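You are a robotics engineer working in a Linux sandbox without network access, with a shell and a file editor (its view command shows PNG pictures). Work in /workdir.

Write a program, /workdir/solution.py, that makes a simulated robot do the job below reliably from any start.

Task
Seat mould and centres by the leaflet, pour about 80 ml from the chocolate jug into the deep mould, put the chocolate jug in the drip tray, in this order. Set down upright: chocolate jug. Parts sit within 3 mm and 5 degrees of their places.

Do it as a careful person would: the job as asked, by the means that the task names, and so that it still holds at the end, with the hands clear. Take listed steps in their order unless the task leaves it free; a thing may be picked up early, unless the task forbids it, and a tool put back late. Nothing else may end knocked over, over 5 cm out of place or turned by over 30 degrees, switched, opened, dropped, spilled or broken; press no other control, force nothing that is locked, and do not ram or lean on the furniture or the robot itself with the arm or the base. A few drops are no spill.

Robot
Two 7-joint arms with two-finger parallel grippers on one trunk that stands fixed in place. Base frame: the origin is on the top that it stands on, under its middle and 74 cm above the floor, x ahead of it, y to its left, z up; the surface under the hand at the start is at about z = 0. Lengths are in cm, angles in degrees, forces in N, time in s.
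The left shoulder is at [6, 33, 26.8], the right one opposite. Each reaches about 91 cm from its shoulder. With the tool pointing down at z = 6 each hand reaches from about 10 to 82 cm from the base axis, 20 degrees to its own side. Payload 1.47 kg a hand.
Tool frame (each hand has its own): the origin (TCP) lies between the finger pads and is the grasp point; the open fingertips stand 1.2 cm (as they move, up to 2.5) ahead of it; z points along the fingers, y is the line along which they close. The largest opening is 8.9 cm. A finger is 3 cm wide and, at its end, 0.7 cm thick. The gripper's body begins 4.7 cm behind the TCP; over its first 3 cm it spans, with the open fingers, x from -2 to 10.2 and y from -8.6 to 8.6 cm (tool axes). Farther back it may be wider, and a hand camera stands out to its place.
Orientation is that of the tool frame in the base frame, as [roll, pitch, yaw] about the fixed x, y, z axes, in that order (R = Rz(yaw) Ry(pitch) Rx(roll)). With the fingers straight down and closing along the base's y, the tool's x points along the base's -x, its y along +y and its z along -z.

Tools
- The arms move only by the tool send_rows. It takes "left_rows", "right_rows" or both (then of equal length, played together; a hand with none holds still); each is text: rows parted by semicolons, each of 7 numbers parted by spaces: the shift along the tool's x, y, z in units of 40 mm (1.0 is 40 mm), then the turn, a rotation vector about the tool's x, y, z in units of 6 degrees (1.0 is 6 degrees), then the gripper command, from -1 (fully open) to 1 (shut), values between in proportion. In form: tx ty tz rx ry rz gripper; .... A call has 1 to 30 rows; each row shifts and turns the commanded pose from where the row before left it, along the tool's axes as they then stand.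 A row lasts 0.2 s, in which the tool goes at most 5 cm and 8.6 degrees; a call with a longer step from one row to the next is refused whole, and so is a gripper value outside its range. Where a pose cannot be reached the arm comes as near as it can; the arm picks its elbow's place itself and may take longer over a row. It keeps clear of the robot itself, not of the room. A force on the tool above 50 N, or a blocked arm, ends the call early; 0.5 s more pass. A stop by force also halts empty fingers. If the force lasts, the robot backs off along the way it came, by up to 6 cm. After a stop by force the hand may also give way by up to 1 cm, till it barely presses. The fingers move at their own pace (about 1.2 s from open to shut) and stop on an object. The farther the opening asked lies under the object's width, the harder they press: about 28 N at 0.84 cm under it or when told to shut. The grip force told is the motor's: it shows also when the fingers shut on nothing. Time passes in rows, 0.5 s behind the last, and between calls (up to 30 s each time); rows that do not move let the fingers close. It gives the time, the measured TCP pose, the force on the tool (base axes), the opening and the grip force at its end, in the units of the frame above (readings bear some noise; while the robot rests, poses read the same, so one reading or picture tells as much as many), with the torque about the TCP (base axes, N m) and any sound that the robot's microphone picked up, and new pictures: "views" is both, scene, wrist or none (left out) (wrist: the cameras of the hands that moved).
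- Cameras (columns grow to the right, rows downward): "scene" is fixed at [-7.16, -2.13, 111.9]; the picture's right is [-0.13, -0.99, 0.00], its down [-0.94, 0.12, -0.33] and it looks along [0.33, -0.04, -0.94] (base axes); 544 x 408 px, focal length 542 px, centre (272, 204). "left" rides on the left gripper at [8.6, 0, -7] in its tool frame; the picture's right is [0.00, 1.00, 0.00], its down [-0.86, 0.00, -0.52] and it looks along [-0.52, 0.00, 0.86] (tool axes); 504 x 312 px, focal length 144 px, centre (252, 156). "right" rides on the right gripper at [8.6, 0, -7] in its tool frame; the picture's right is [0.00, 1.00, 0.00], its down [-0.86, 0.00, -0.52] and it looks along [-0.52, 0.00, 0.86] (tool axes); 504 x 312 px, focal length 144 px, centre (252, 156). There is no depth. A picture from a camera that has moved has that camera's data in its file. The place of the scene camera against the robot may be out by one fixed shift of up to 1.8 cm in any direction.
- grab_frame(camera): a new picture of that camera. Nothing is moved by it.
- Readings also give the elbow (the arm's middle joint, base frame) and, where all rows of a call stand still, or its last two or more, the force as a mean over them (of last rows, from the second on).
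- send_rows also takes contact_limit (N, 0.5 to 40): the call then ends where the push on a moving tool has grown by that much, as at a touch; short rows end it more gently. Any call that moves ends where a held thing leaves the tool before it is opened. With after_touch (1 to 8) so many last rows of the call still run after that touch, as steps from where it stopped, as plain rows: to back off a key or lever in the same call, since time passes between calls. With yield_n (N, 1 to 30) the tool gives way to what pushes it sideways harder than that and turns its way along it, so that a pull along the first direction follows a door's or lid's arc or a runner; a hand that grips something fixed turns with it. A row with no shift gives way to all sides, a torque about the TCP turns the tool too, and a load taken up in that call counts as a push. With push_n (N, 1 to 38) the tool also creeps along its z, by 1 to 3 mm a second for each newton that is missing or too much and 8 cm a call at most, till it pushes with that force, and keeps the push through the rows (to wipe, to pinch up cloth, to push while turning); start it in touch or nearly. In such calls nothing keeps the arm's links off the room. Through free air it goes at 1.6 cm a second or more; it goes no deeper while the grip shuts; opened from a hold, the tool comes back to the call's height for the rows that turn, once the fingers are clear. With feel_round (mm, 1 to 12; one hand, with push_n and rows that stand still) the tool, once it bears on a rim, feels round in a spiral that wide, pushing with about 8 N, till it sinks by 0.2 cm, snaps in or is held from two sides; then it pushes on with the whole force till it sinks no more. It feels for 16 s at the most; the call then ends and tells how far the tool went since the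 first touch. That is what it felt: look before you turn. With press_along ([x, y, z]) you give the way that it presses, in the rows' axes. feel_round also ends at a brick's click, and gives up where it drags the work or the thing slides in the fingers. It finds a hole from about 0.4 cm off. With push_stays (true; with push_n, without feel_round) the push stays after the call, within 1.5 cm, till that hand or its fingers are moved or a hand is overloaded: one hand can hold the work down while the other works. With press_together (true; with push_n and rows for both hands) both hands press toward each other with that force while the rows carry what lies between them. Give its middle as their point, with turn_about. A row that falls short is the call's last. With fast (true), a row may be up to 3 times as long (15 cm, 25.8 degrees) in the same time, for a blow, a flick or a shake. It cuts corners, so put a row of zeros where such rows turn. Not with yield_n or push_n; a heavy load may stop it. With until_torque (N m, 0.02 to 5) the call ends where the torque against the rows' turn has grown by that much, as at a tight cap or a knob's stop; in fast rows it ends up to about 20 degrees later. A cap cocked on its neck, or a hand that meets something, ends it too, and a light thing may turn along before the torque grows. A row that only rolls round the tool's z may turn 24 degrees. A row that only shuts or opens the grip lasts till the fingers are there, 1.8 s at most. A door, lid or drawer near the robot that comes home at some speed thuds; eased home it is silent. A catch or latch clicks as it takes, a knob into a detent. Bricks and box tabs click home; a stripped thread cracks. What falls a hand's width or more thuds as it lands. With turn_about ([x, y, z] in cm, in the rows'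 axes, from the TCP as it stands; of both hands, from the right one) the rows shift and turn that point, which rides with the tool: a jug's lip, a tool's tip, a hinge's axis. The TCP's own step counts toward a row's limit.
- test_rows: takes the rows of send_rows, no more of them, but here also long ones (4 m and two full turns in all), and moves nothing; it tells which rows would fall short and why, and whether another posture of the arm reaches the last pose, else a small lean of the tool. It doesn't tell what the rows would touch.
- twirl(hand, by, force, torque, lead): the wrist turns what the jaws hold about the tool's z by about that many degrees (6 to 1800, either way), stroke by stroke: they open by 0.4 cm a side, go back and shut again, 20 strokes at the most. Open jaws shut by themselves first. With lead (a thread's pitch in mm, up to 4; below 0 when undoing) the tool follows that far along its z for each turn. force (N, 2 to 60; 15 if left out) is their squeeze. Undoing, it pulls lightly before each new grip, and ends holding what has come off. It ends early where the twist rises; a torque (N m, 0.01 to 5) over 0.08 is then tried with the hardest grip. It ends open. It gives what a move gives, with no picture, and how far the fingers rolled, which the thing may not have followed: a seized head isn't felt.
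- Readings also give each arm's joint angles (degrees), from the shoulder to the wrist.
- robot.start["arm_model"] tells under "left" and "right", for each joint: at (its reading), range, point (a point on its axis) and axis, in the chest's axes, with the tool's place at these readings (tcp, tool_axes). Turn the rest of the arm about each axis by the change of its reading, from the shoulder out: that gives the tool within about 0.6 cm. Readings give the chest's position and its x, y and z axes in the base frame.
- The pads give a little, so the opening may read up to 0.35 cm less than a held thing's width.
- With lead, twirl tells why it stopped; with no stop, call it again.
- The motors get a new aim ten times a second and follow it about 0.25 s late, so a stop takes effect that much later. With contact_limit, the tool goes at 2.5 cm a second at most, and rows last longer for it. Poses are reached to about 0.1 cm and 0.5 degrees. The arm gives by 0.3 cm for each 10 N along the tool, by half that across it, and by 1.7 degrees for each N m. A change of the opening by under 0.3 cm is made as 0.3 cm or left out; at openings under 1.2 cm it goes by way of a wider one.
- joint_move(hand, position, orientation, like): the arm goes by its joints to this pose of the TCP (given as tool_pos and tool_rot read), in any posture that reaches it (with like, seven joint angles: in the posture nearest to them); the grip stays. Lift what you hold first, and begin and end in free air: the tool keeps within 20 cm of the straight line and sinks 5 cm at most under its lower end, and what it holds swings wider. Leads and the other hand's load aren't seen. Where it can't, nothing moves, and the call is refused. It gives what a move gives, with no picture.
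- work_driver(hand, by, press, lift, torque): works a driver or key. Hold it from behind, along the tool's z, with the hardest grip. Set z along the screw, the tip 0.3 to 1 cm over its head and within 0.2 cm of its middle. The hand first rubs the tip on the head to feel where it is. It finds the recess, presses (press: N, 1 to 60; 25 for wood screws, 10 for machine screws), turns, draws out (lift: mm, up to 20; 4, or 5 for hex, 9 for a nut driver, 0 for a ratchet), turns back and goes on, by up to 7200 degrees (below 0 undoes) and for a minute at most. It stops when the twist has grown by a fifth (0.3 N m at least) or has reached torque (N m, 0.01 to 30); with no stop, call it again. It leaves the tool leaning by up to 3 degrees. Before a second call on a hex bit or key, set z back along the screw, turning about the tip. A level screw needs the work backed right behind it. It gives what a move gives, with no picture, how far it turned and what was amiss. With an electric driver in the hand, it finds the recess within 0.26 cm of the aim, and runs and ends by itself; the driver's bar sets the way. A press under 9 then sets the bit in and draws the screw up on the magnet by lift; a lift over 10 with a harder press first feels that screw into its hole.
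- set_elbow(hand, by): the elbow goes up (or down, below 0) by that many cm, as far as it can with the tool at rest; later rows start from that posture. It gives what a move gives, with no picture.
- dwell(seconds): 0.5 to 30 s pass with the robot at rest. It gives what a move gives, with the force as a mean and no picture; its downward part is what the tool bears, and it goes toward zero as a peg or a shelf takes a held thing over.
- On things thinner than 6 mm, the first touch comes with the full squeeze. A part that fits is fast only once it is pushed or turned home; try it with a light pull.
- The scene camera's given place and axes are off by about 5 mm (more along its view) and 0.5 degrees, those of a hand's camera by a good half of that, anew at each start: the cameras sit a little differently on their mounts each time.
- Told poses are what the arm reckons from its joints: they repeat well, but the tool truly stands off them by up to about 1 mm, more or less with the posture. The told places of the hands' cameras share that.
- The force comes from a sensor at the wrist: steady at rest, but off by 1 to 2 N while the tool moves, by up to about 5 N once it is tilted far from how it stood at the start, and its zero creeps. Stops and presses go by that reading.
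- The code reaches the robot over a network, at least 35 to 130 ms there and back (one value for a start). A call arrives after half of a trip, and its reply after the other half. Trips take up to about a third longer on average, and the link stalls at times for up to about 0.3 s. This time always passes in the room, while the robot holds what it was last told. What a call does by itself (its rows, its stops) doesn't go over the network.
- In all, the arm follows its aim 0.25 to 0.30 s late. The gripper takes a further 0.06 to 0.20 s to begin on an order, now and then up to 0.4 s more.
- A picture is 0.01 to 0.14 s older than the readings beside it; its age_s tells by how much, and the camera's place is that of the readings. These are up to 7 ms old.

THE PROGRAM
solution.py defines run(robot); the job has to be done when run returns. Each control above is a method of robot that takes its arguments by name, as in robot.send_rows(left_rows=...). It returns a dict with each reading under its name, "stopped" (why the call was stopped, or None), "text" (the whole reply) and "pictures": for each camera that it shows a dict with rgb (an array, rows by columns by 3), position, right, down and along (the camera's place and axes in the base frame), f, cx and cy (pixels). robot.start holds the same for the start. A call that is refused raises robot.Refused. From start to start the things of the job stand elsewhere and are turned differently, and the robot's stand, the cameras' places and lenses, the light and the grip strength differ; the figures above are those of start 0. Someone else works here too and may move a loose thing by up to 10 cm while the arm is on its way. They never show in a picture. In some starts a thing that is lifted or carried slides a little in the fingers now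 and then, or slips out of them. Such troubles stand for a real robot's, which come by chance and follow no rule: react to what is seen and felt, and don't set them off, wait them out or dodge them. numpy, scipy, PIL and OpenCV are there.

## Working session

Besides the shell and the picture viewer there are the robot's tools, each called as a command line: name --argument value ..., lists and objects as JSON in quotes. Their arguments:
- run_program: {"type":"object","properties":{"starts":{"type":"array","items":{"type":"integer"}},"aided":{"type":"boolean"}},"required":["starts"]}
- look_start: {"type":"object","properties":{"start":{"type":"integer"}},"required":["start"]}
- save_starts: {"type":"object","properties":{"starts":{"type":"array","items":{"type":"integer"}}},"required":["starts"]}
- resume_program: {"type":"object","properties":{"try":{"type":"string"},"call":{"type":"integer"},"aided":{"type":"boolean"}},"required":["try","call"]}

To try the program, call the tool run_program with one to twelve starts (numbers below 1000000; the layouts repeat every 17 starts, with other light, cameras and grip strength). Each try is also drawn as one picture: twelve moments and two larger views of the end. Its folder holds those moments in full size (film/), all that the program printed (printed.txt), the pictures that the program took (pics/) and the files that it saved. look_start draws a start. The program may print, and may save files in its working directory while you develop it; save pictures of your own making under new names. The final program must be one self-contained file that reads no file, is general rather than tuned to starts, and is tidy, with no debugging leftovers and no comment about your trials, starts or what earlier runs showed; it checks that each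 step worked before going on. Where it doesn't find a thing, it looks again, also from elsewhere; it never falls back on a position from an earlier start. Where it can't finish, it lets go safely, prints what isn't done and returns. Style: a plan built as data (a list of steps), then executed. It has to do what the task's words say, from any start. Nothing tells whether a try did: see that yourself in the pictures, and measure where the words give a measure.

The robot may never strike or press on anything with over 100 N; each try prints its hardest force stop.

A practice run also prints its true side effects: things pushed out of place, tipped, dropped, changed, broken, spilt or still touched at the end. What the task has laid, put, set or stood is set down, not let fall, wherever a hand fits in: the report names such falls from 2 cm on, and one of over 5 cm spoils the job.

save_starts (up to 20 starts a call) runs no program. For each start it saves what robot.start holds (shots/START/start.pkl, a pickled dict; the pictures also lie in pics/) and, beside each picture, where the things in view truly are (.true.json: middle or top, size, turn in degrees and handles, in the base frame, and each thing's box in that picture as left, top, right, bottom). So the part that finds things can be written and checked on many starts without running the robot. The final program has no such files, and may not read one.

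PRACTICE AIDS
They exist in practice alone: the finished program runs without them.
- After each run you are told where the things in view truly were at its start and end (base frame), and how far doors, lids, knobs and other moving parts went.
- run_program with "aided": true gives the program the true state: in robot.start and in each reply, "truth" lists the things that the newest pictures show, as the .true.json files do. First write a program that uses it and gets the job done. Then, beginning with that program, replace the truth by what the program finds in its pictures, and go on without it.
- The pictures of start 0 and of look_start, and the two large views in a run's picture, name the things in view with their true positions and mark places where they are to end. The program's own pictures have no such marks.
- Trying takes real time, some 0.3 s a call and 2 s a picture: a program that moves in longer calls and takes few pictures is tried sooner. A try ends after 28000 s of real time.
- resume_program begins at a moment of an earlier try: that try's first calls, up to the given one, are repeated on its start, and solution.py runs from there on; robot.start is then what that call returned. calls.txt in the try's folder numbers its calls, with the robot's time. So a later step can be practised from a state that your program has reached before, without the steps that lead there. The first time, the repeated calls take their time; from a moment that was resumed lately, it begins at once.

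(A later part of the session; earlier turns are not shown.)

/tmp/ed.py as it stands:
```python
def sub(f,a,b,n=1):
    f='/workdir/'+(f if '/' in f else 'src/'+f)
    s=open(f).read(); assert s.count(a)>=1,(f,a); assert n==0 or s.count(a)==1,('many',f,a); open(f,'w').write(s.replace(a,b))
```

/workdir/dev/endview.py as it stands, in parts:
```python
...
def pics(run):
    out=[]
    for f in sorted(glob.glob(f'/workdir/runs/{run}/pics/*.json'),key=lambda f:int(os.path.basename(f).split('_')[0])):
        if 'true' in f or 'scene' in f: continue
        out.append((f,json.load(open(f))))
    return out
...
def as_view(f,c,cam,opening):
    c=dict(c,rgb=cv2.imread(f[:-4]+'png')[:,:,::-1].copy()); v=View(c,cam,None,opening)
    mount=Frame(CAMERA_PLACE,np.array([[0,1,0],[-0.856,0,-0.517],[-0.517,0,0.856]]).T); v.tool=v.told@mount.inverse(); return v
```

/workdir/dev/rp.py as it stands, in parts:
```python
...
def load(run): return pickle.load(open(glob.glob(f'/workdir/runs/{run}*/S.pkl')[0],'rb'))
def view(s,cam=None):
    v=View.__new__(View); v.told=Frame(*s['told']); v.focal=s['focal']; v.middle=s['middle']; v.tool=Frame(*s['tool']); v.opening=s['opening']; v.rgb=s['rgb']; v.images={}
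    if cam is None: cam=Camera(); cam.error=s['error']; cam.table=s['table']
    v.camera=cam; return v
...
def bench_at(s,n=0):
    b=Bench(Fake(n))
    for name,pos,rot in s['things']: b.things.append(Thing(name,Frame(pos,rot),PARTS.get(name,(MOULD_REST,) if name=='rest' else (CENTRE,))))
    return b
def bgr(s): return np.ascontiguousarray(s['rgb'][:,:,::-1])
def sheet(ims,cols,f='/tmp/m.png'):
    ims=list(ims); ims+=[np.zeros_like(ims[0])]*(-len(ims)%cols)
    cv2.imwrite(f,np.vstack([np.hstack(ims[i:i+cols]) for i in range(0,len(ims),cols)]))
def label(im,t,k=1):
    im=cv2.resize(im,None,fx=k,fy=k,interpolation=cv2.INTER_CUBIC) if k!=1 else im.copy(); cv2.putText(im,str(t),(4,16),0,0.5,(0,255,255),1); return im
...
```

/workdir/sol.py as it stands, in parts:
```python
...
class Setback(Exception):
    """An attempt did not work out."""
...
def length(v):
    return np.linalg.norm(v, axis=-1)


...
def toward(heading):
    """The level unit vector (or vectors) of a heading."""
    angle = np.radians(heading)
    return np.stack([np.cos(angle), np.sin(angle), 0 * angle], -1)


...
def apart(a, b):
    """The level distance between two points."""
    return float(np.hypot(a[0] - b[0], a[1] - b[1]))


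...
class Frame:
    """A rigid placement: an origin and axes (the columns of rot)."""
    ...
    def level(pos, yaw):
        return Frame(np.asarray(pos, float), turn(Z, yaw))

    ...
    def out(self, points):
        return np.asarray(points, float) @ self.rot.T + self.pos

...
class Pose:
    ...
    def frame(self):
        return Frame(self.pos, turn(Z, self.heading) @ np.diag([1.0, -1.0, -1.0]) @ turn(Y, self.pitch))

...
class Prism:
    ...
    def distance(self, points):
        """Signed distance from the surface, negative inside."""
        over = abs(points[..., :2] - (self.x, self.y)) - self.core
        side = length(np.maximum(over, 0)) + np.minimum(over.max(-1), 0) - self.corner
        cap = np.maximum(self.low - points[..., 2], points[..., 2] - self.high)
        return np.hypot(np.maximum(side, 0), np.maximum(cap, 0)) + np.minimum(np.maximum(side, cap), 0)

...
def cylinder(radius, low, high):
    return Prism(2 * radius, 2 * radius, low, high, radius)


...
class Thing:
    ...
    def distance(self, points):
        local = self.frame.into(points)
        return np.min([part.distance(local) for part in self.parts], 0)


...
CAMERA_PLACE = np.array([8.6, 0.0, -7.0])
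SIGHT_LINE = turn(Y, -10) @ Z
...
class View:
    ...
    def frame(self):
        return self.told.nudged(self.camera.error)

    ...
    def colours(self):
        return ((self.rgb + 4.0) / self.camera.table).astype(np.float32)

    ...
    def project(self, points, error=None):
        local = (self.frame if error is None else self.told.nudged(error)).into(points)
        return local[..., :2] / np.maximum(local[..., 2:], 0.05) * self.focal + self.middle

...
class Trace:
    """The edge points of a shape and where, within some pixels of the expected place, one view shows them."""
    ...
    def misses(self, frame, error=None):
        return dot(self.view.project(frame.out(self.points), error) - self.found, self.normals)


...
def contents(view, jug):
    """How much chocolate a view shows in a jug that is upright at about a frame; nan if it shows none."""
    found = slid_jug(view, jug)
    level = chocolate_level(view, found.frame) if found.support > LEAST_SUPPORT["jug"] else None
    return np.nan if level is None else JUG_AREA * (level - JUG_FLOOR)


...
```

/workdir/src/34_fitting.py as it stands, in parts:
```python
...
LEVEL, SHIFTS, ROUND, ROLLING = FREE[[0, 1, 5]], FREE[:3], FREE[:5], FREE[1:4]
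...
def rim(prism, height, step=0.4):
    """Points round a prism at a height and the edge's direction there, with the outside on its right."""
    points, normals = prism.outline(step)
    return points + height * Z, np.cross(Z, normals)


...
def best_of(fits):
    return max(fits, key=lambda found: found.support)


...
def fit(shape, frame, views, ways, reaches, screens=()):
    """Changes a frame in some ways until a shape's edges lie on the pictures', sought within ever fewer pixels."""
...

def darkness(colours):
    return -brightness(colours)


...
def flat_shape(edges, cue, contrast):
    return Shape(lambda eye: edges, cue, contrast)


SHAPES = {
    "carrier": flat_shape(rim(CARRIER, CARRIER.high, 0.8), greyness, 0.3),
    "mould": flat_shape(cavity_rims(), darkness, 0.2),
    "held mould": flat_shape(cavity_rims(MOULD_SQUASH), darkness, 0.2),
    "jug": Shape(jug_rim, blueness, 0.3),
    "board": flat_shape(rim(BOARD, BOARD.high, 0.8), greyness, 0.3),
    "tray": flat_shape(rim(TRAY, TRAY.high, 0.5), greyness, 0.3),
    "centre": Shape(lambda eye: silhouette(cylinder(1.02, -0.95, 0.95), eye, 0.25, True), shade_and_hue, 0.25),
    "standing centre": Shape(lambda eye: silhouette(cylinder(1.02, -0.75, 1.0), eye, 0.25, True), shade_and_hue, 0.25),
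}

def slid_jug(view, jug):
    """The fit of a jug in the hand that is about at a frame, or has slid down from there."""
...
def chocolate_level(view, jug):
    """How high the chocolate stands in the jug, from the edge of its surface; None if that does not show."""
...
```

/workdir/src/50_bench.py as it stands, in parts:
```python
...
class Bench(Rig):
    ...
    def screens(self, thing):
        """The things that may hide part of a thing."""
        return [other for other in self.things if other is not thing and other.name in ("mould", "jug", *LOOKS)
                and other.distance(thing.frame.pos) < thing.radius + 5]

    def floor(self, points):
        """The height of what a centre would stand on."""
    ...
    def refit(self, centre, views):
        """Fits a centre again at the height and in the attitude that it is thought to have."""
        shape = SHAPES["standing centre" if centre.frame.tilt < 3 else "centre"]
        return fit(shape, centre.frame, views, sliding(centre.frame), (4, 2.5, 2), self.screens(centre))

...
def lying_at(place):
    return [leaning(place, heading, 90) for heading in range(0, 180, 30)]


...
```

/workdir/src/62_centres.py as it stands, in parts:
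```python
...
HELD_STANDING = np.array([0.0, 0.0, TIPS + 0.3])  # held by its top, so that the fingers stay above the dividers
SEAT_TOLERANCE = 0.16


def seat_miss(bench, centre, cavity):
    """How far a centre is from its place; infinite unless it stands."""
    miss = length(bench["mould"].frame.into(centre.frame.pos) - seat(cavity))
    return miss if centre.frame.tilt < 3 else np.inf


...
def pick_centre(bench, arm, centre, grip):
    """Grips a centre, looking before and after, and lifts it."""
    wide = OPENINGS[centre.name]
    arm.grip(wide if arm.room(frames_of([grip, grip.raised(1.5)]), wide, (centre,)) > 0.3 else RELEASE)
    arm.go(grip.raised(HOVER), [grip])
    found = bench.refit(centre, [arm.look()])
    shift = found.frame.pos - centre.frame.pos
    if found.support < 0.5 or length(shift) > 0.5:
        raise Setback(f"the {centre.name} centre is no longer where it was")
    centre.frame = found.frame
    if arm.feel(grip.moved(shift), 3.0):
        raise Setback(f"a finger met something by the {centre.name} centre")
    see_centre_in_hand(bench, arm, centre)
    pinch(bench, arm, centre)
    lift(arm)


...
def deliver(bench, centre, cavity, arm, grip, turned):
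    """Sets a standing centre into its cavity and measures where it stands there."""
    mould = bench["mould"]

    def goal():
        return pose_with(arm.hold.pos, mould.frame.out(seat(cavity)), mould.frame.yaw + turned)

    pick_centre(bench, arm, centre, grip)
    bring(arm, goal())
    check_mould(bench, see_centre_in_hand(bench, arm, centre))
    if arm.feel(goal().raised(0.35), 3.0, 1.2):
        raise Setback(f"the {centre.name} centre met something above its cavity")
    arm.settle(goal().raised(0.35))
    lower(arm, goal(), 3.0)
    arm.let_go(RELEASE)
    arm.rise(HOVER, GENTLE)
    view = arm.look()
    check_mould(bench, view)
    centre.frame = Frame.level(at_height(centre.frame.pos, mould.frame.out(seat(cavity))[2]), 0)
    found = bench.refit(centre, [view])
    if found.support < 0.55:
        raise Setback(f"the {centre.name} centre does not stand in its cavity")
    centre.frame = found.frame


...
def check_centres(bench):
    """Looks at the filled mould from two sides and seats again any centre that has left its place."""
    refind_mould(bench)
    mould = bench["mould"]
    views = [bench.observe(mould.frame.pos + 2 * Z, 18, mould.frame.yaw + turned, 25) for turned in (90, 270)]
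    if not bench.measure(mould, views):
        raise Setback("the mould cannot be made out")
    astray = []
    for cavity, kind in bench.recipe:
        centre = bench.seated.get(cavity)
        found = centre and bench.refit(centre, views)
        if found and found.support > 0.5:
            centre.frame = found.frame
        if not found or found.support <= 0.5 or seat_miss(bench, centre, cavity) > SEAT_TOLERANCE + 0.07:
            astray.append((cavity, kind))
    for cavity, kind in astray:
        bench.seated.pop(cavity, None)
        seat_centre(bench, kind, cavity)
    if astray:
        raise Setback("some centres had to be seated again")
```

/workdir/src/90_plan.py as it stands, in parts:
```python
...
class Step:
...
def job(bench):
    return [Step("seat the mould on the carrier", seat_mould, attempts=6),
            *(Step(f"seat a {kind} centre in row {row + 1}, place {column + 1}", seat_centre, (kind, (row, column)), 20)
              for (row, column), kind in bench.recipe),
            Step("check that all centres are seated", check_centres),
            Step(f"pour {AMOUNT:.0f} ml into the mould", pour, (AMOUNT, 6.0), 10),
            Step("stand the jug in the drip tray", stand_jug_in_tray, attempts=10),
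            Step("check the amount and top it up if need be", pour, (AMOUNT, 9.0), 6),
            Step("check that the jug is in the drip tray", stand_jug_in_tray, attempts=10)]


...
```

```bash
cd /workdir && ./py - <<'E'
from ed import sub
sub('34_fitting.py','''def darkness(colours):
''','''def glow(colours):
    """Unlike brightness, it has its edge half way up a blurred step from dark to light."""
    return colours[..., 0] + colours[..., 1]


def darkness(colours):
''')
sub('34_fitting.py','''shade_and_hue, 0.25),
}''','''shade_and_hue, 0.25),
    "seated centre": flat_shape(rim(cylinder(1.01, 0, 0), 1.04, 0.25), glow, 0.25),
}''')
sub('50_bench.py','''        shape = SHAPES["standing centre" if centre.frame.tilt < 3 else "centre"]
        return fit(''','''        upright = "seated centre" if self["mould"].distance(centre.frame.pos) < 0 else "standing centre"
        shape = SHAPES[upright if centre.frame.tilt < 3 else "centre"]
        return fit(''')
sub('62_centres.py','''    if found.support < 0.5 or length(shift) > 0.5:''','''    if found.support < 0.4 or length(shift) > 0.5:''')
sub('62_centres.py','''    if found.support < 0.55:
        raise Setback(f"the {centre.name} centre does not stand in its cavity")''','''    if found.support < SEAT_SUPPORT:
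        raise Setback(f"the {centre.name} centre does not stand in its cavity")''')
sub('62_centres.py','SEAT_TOLERANCE = 0.16\n','SEAT_TOLERANCE, SEAT_SUPPORT = 0.16, 0.65\n')
sub('62_centres.py','''        centre = bench.seated.get(cavity)
        found = centre and bench.refit(centre, views)
        if found and found.support > 0.5:
            centre.frame = found.frame
        if not found or found.support <= 0.5 or seat_miss(bench, centre, cavity) > SEAT_TOLERANCE + 0.07:
            astray.append((cavity, kind))
''','''        centre = bench.seated.get(cavity)
        found = centre and bench.refit(centre, views)
        stands = found and found.support > SEAT_SUPPORT
        if stands:
            centre.frame = found.frame
        if not stands or seat_miss(bench, centre, cavity) > SEAT_TOLERANCE + 0.07:
            astray.append((cavity, kind))
''')
sub('90_plan.py','''Step("check that all centres are seated", check_centres),''','''Step("check that all centres are seated", check_centres, attempts=12),''')
E
./build.sh; cat > dev/st2.py <<'E'
"""replay of the logged three-view studies"""
from rp import *
D=pickle.load(open('/tmp/st.pkl','rb'))
for n,i,SS in D[int(sys.argv[1])::2]:
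    s=SS[1]; b=bench_at(s); V=[view(x) for x in SS]
    aim=V[0].frame.out([0,0,0]); 
    axis=V[0].tool.rot@SIGHT_LINE; cam=V[0].tool.out(CAMERA_PLACE)
    c=min(b.centres,key=lambda c:length(np.cross(c.frame.pos-cam,axis)))
    t=min([t for t in s['truth'] if t['name'].endswith('centre')],key=lambda t:apart(np.array(t['centre']),c.frame.pos))
    place=c.frame.pos; c.frame=Frame.level(place,0); standing=b.refit(c,V[:1])
    lying=best_of(fit(SHAPES["centre"], f, V[:1], ROLLING, (3, 2)) for f in lying_at(place))
    reach = 0.9 if b["mould"].distance(place) < 2 else 2.0
    floors = b.floor(standing.frame.pos + reach * toward(np.arange(0, 360, 30)))
    early=standing.support > max(0.7, lying.support + 0.1) and np.ptp(floors) < 0.1
    best=best_of(fit(SHAPES["centre"], f, V, ROUND, (4, 3, 2, 2), b.screens(c)) for f in (standing.frame, *lying_at(lying.frame.pos)))
    c.frame=standing.frame; st3=b.refit(c,V); tl=min(t['tilt'],180-t['tilt'])
    print(n,i,t['name'][:5],'MOULD' if b['mould'].distance(place)<2 else 'table',f"true tilt {tl} z {t['centre'][2]} | s {standing.support:.2f} l {lying.support:.2f} early {early} | best s{best.support:.2f} tilt {min(best.frame.tilt,180-best.frame.tilt):.0f} dz {best.frame.pos[2]-t['centre'][2]:.2f} | st3 {st3.support:.2f}",flush=True)
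E
(./py dev/st2.py 0 > /tmp/s0.txt 2>&1 &); ./py dev/st2.py 1 > /tmp/s1.txt 2>&1; sleep 8; cat /tmp/s0.txt /tmp/s1.txt > /tmp/s.txt; wc -l /tmp/s.txt; grep MOULD /tmp/s.txt | sort -k7 -n | cut -c5-; echo; grep table /tmp/s.txt | awk '$7<5 && ($21>=10 || $23>0.3 || $23<-0.3 || $19<"s0.56")' | cut -c5-| head -20; echo; grep table /tmp/s.txt | awk '$7>=5{print $16, $26}' | sort -k2 -r | head -5
```

```text
206 /tmp/s.txt
start7003 102 biscu MOULD true tilt 0 z 1.9 | s 0.80 l 0.43 early True | best s0.65 tilt 2 dz 0.22 | st3 0.85
start7003 120 biscu MOULD true tilt 0 z 1.9 | s 0.73 l 0.47 early True | best s0.68 tilt 8 dz 0.33 | st3 0.84
start7026 58 biscu MOULD true tilt 0 z 1.9 | s 0.70 l 0.45 early False | best s0.65 tilt 12 dz 0.21 | st3 0.87
start7068 93 marzi MOULD true tilt 0 z 1.9 | s 1.00 l 0.64 early True | best s0.72 tilt 3 dz 0.23 | st3 1.00

start345 40 marsh table true tilt 0 z 1.0 | s 0.62 l 0.52 early False | best s0.83 tilt 2 dz 0.39 | st3 0.71
start5014 62 biscu table true tilt 0 z 1.8 | s 0.00 l 1.00 early False | best s0.93 tilt 23 dz 0.79 | st3 0.80
start5014 73 biscu table true tilt 0 z 1.8 | s 0.00 l 0.00 early False | best s0.35 tilt 46 dz -0.63 | st3 0.10
start5014 59 marsh table true tilt 0 z 1.9 | s 0.12 l 0.10 early False | best s0.33 tilt 69 dz -1.07 | st3 0.08
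start5014 70 marzi table true tilt 0 z 1.0 | s 0.00 l 0.00 early False | best s0.23 tilt 84 dz -0.49 | st3 0.04

False 0.79
False 0.74
False 0.72
False 0.72
False 0.72
```

```bash
cd /workdir && grep table /tmp/s.txt | awk '$7>=5{print $19, $26, $7}' | tr -d s | awk '{print $2-$1, $0}' | sort -rn | head -4; ./py - <<'E'
from rp import *
D=pickle.load(open('/tmp/st.pkl','rb')); ims=[]
for n,i,SS in D:
    if (n[-4:],i) not in (('7003',102),('7003',120),('7026',58),('7068',93)): continue
    s=SS[1]; b=bench_at(s); v=view(SS[0]); axis=v.tool.rot@SIGHT_LINE; cam=v.tool.out(CAMERA_PLACE)
    c=min(b.centres,key=lambda c:length(np.cross(c.frame.pos-cam,axis))); p=c.frame.pos; c.frame=Frame.level(p,0); F=b.refit(c,[v])
    T=Trace(v,SHAPES['seated centre'],F.frame,2,b.screens(c)); o=v.project(p+0.5*Z).round().astype(int)-20; k=10
    im=cv2.resize(bgr(SS[0])[o[1]:o[1]+40,o[0]:o[0]+40],None,fx=k,fy=k,interpolation=cv2.INTER_CUBIC)
    for a,f,w in zip(v.project(F.frame.out(T.points)),T.found,T.weights):
        cv2.circle(im,tuple(((a-o+0.5)*k).astype(int).tolist()),2,(255,255,0),-1); cv2.circle(im,tuple(((f-o+0.5)*k).astype(int).tolist()),2,(0,0,255) if w>0.5 else (255,0,255),-1)
    ims.append(label(im,f'{n[-4:]} s{F.support:.2f}')); print(T.misses(F.frame).mean(),v.frame.pos,p,v.camera.error)
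sheet(ims,4)
E
```

```text
0.01 0.70 0.71 21
-0.11 0.64 0.53 21
-0.15 0.84 0.69 90
-0.15 0.77 0.62 90
-0.6368254949275182 [29.57 -0.06 18.63] [29.85 -0.37  1.9 ] [-0.08  0.08  0.38 -0.12  0.08  0.1 ]
-0.662938947807878 [29.65 -0.01 18.61] [29.77 -0.31  1.9 ] [-0.08  0.08  0.38 -0.12  0.08  0.1 ]
-0.6849734925331857 [42.03 -9.62 19.4 ] [42.43 -9.65  1.9 ] [ 0.23  0.39 -0.36 -0.19  0.11 -0.04]
-0.3765413421073213 [41.25  1.61 19.05] [41.42  1.49  1.9 ] [ 0.01  0.25 -0.01  0.    0.06  0.  ]
```

View /tmp/m.png

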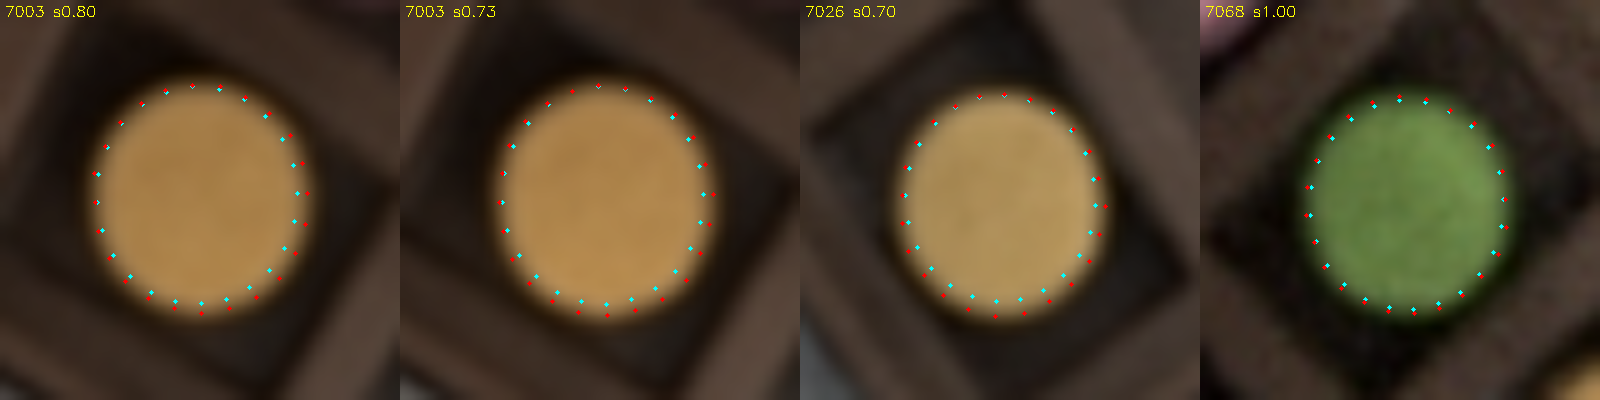

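```bash
cd /workdir && sed -i "s/^EST=.*/EST={'1.01':top(lin,0.25,1.01,1.04),'1.03':top(lin,0.25,1.03,1.04),'1.05':top(lin,0.25,1.05,1.04)}/" dev/chk3.py && (./py dev/chk3.py chk > /tmp/c3a.txt 2>&1 &); ./py dev/chk3.py dl > /tmp/c3b.txt 2>&1; sleep 3; cat /tmp/c3a.txt; echo; cat /tmp/c3b.txt
```

```text
1.01       n648/648 rms 0.049 p99 0.13 max 0.16 ('061_start5030', (0, 2), 'biscu') support mean 0.97 p1 0.75 min 0.58 away-from-camera 0.011; 5030 max 0.16
1.03       n648/648 rms 0.048 p99 0.13 max 0.16 ('041_start341', (2, 3), 'biscu') support mean 0.99 p1 0.90 min 0.66 away-from-camera 0.008; 5030 max 0.13
1.05       n648/648 rms 0.048 p99 0.14 max 0.16 ('041_start341', (2, 3), 'biscu') support mean 0.98 p1 0.77 min 0.75 away-from-camera 0.001; 5030 max 0.14

1.01       n714/714 rms 0.056 p99 0.17 max 0.24 ('058_start7029', (2, 0), 'marsh') support mean 0.97 p1 0.82 min 0.77 away-from-camera -0.001; 5030 max 0.14
1.03       n714/714 rms 0.057 p99 0.17 max 0.24 ('058_start7029', (2, 0), 'marsh') support mean 0.97 p1 0.74 min 0.68 away-from-camera 0.003; 5030 max 0.15
1.05       n714/714 rms 0.060 p99 0.18 max 0.24 ('058_start7029', (2, 0), 'marsh') support mean 0.95 p1 0.65 min 0.59 away-from-camera 0.008; 5030 max 0.15
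```

```bash
cd /workdir && ./py - <<'E'
from endview import *
P=pics('060_start5023'); ims=[]
for f,c in P[-62:]:
    print(os.path.basename(f)[:-5],np.round(c['position']).astype(int),end='; ')
print()
E
tail -130 runs/060_start5023/calls.txt | awk '$4=="dwell"' | tr '\n' ';'
```

```text
570_right [ 76 -15  20]; 572_right [ 79 -14  20]; 574_right [ 83 -13  20]; 576_right [ 87 -12  20]; 578_right [ 90 -11  20]; 580_right [ 90 -11  20]; 583_right [ 90 -11  18]; 587_right [ 85 -13  23]; 589_right [ 85 -13  23]; 591_right [ 87 -12  20]; 595_right [ 88 -12  20]; 597_right [51 -1 27]; 599_right [ 86 -12  20]; 601_right [ 86 -12  20]; 603_right [ 83 -13  32]; 605_right [ 85 -13  23]; 609_right [ 90 -11  25]; 613_right [ 85 -13  23]; 616_right [ 87 -12  20]; 618_right [ 88 -12  19]; 622_right [51 -1 26]; 624_right [ 86 -12  20]; 626_right [ 86 -12  20]; 628_right [ 83 -13  32]; 630_right [ 85 -12  23]; 632_right [ 85 -12  23]; 636_right [ 90 -11  25]; 638_right [ 90 -11  18]; 641_right [ 90 -11  18]; 644_right [ 86 -12  20]; 646_right [ 82 -12  20]; 648_right [ 79 -13  21]; 651_right [ 74 -14  21]; 653_right [ 70 -14  21]; 655_right [ 66 -15  21]; 657_right [ 62 -16  21]; 659_right [ 58 -17  22]; 660_right [ 58 -17  22]; 663_right [ 57 -14  22]; 665_right [54 -9 21]; 667_right [52 -4 20]; 669_right [50  0 19]; 671_right [49  3 17]; 673_right [48  4 16]; 680_right [50  2 19]; 683_right [52 -3 20]; 685_right [54 -8 21]; 687_right [ 56 -12  22]; 689_right [ 58 -16  22]; 691_right [ 58 -17  22]; 693_right [ 58 -17  22]; 695_right [ 62 -16  21]; 697_right [ 66 -15  21]; 699_right [ 70 -14  21]; 701_right [ 74 -14  21]; 703_right [ 79 -13  21]; 705_right [ 83 -12  20]; 707_right [ 87 -12  20]; 709_right [ 91 -11  20]; 711_right [ 91 -11  20]; 713_right [ 91 -11  18]; 717_right [ 86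 -13  23]; 
619 997.7 s dwell;621 1003.0 s dwell;634 1018.6 s dwell;
```

```bash
cd /workdir && sed -i 's/rim(cylinder(1.01, 0, 0), 1.04, 0.25)/rim(cylinder(1.02, 0, 0), 1.04, 0.25)/' src/34_fitting.py && sed -i 's/SEAT_SUPPORT = 0.16, 0.65/SEAT_SUPPORT = 0.16, 0.6/' src/62_centres.py && ./build.sh && ./py - <<'E'
from endview import *
P={int(os.path.basename(f).split('_')[0]):(f,c) for f,c in pics('060_start5023')}
S=load('061_start5023'); s=[s for s in S if s['hand']=='right'][-1]; cam=view(s).camera; print(cam.error)
ims=[]
def show(n,J):
    v=as_view(*P[n],cam,8.89); 
    place=fit(SHAPES['jug'],J,[v],SHIFTS[:2],(8,5,3)).frame.pos
    J=best_of(fit(SHAPES["jug"], Frame.level(place, yaw), [v], LEVEL, (3, 2)) for yaw in range(0, 360, 12)).frame
    F=slid_jug(v,J); L=chocolate_level(v,F.frame); print(n,v.frame.pos,J.pos,f'{J.yaw:.0f}',F.frame.pos,f'{F.support:.2f}',L,contents(v,J))
    im=cv2.copyMakeBorder(cv2.imread(P[n][0][:-4]+'png'),100,100,100,100,0); u,w=v.project(J.out(6*Z)).round().astype(int)+100
    ims.append(label(cv2.convertScaleAbs(im[w-64:w+64,u-64:u+64],alpha=1.8),f'{n} {L}',3))
for n in sorted(P):
    if 440<n<520 and apart(np.array(P[n][1]['position']),(70,-5))<5 and 18<P[n][1]['position'][2]<21.5 and len(ims)<2: show(n,Frame.level([71.1,-7.6,0],-72))
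for n in (591,595,616,618,711,717): show(n,Frame.level([89.5,-11.6,0.4],12))
sheet(ims,4)
E
grep -E "contents|gauge [0-9]" runs/061_start5023/log.txt
```

```text
[ 0.09  0.3  -0.52 -0.22 -0.04 -0.11]
591 [ 86.41 -12.4   20.18] [ 89.3  -11.53   0.4 ] 12 [ 89.31 -11.53   0.33] 0.60 1.12 24.76507435728342
595 [ 88.01 -12.01  20.09] [ 89.28 -11.5    0.4 ] -14 [ 89.29 -11.5    0.25] 0.73 1.12 24.76507435728342
616 [ 86.38 -12.32  20.16] [ 89.36 -11.52   0.4 ] -1 [ 89.36 -11.51   0.33] 0.60 1.12 24.76507435728342
618 [ 88.03 -11.97  19.95] [ 89.31 -11.5    0.4 ] 17 [ 89.33 -11.49   0.26] 0.70 1.12 24.76507435728342
711 [ 90.19 -11.48  20.56] [ 89.29 -12.32   0.4 ] -13 [ 89.51 -11.6   -4.54] 0.37 None nan
717 [ 85.43 -12.74  23.9 ] [ 89.67 -11.44   0.4 ] 15 [ 89.71 -11.43   0.25] 0.60 0.84 17.96681865136248
 682.4     contents 95.66116957617321
 687.4     contents 95.66116957617321
 687.4     gauge 95.66116957617321
 795.5     contents 9.226204172321275
 990.8     contents 12.139742332001676
 993.5     contents 13.11092171856181
 993.5     gauge 12.625332025281743
```

View /tmp/m.png

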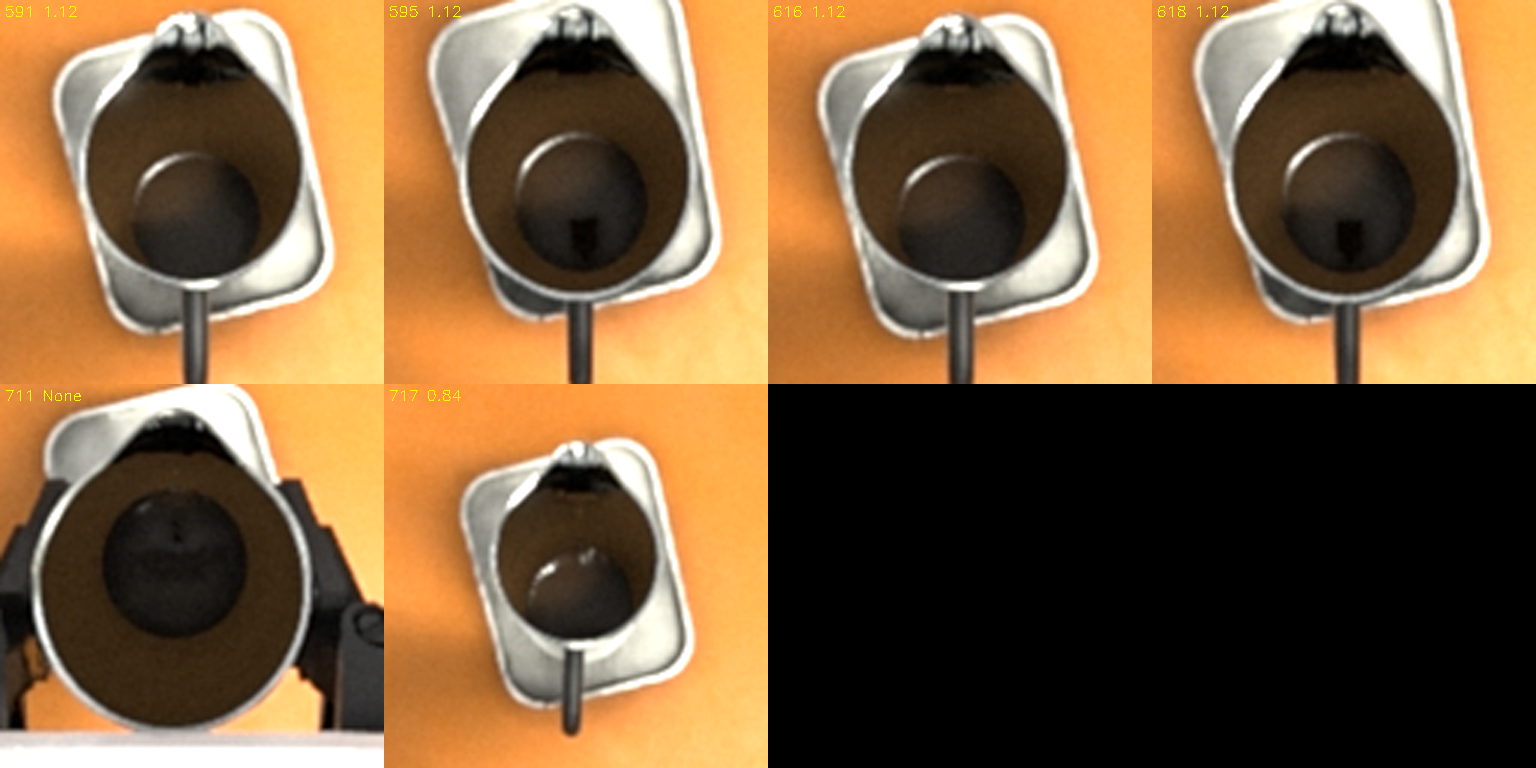

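```bash
cd /workdir && ls && cat build.sh && wc -l solution.py && md5sum solution.py final_060.py final_050.py && ls runs | tail -20
```

```text
__pycache__
build.sh
dev
final_050.py
final_060.py
pics
py
runs
shots
sol.py
solution.py
src
start0
#!/bin/bash
cd /workdir
python3 - "$@" <<'P'
import sys,glob
parts=[open(f).read().strip('\n') for f in sorted(glob.glob('src/*.py'))]
open('sol.py','w').write('\n\n\n'.join(parts)+'\n')
parts+=[open(f).read().strip('\n') for f in sys.argv[1:]]
open('solution.py','w').write('\n\n\n'.join(parts)+'\n')
P
python3 -m py_compile solution.py
2440 solution.py
72ed42cf7f307bfc0ceeb566427cc7db  solution.py
2f6e10c88605b874f317f465a56ceec2  final_060.py
d2b6b91fee242813ad63c3a44b7f9882  final_050.py
059_start7043
059_start7046
059_start7080
059_start7084
059_start7095
059_start7119
060_start5021
060_start5022
060_start5023
060_start5024
060_start5025
060_start5026
060_start5027
060_start5028
060_start5029
060_start5030
060_start5031
060_start5032
061_start5023
061_start5030
```

```bash
cd /workdir && ls runs/061_start5030 runs/061_start5023 | head -40; tail -5 runs/061_start5030/printed.txt; diff final_060.py solution.py
```

```text
runs/061_start5023:
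S.pkl
calls.txt
film
film.png
log.txt
pics
printed.txt
solution.py
start.pkl

runs/061_start5030:
S.pkl
calls.txt
film
film.png
log.txt
pics
printed.txt
solution.py
start.pkl
seat a biscuit centre in row 1, place 1: the biscuit centre is no longer where it was
seat a biscuit centre in row 1, place 1: the biscuit centre is no longer where it was
About 78 of 96 ml are poured.
All done.
real 1397 cpu 84 pics 173
856a857,861
> def glow(colours):
>     """Unlike brightness, it has its edge half way up a blurred step from dark to light."""
>     return colours[..., 0] + colours[..., 1]
> 
> 
903a909
>     "seated centre": flat_shape(rim(cylinder(1.02, 0, 0), 1.04, 0.25), glow, 0.25),
1640c1646,1647
<         shape = SHAPES["standing centre" if centre.frame.tilt < 3 else "centre"]
---
>         upright = "seated centre" if self["mould"].distance(centre.frame.pos) < 0 else "standing centre"
>         shape = SHAPES[upright if centre.frame.tilt < 3 else "centre"]
1947c1954
< SEAT_TOLERANCE = 0.16
---
> SEAT_TOLERANCE, SEAT_SUPPORT = 0.16, 0.6
1993c2000
<     if found.support < 0.5 or length(shift) > 0.5:
---
>     if found.support < 0.4 or length(shift) > 0.5:
2032c2039
<     if found.support < 0.55:
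---
>     if found.support < SEAT_SUPPORT:
2127c2134,2135
<         if found and found.support > 0.5:
---
>         stands = found and found.support > SEAT_SUPPORT
>         if stands:
2129c2137
<         if not found or found.support <= 0.5 or seat_miss(bench, centre, cavity) > SEAT_TOLERANCE + 0.07:
---
>         if not stands or seat_miss(bench, centre, cavity) > SEAT_TOLERANCE + 0.07:
2401c2409
<             Step("check that all centres are seated", check_centres),
---
>             Step("check that all centres are seated", check_centres, attempts=12),
```

```bash
cd /workdir && ./build.sh dev/log.py
```

```text
(no output)
```

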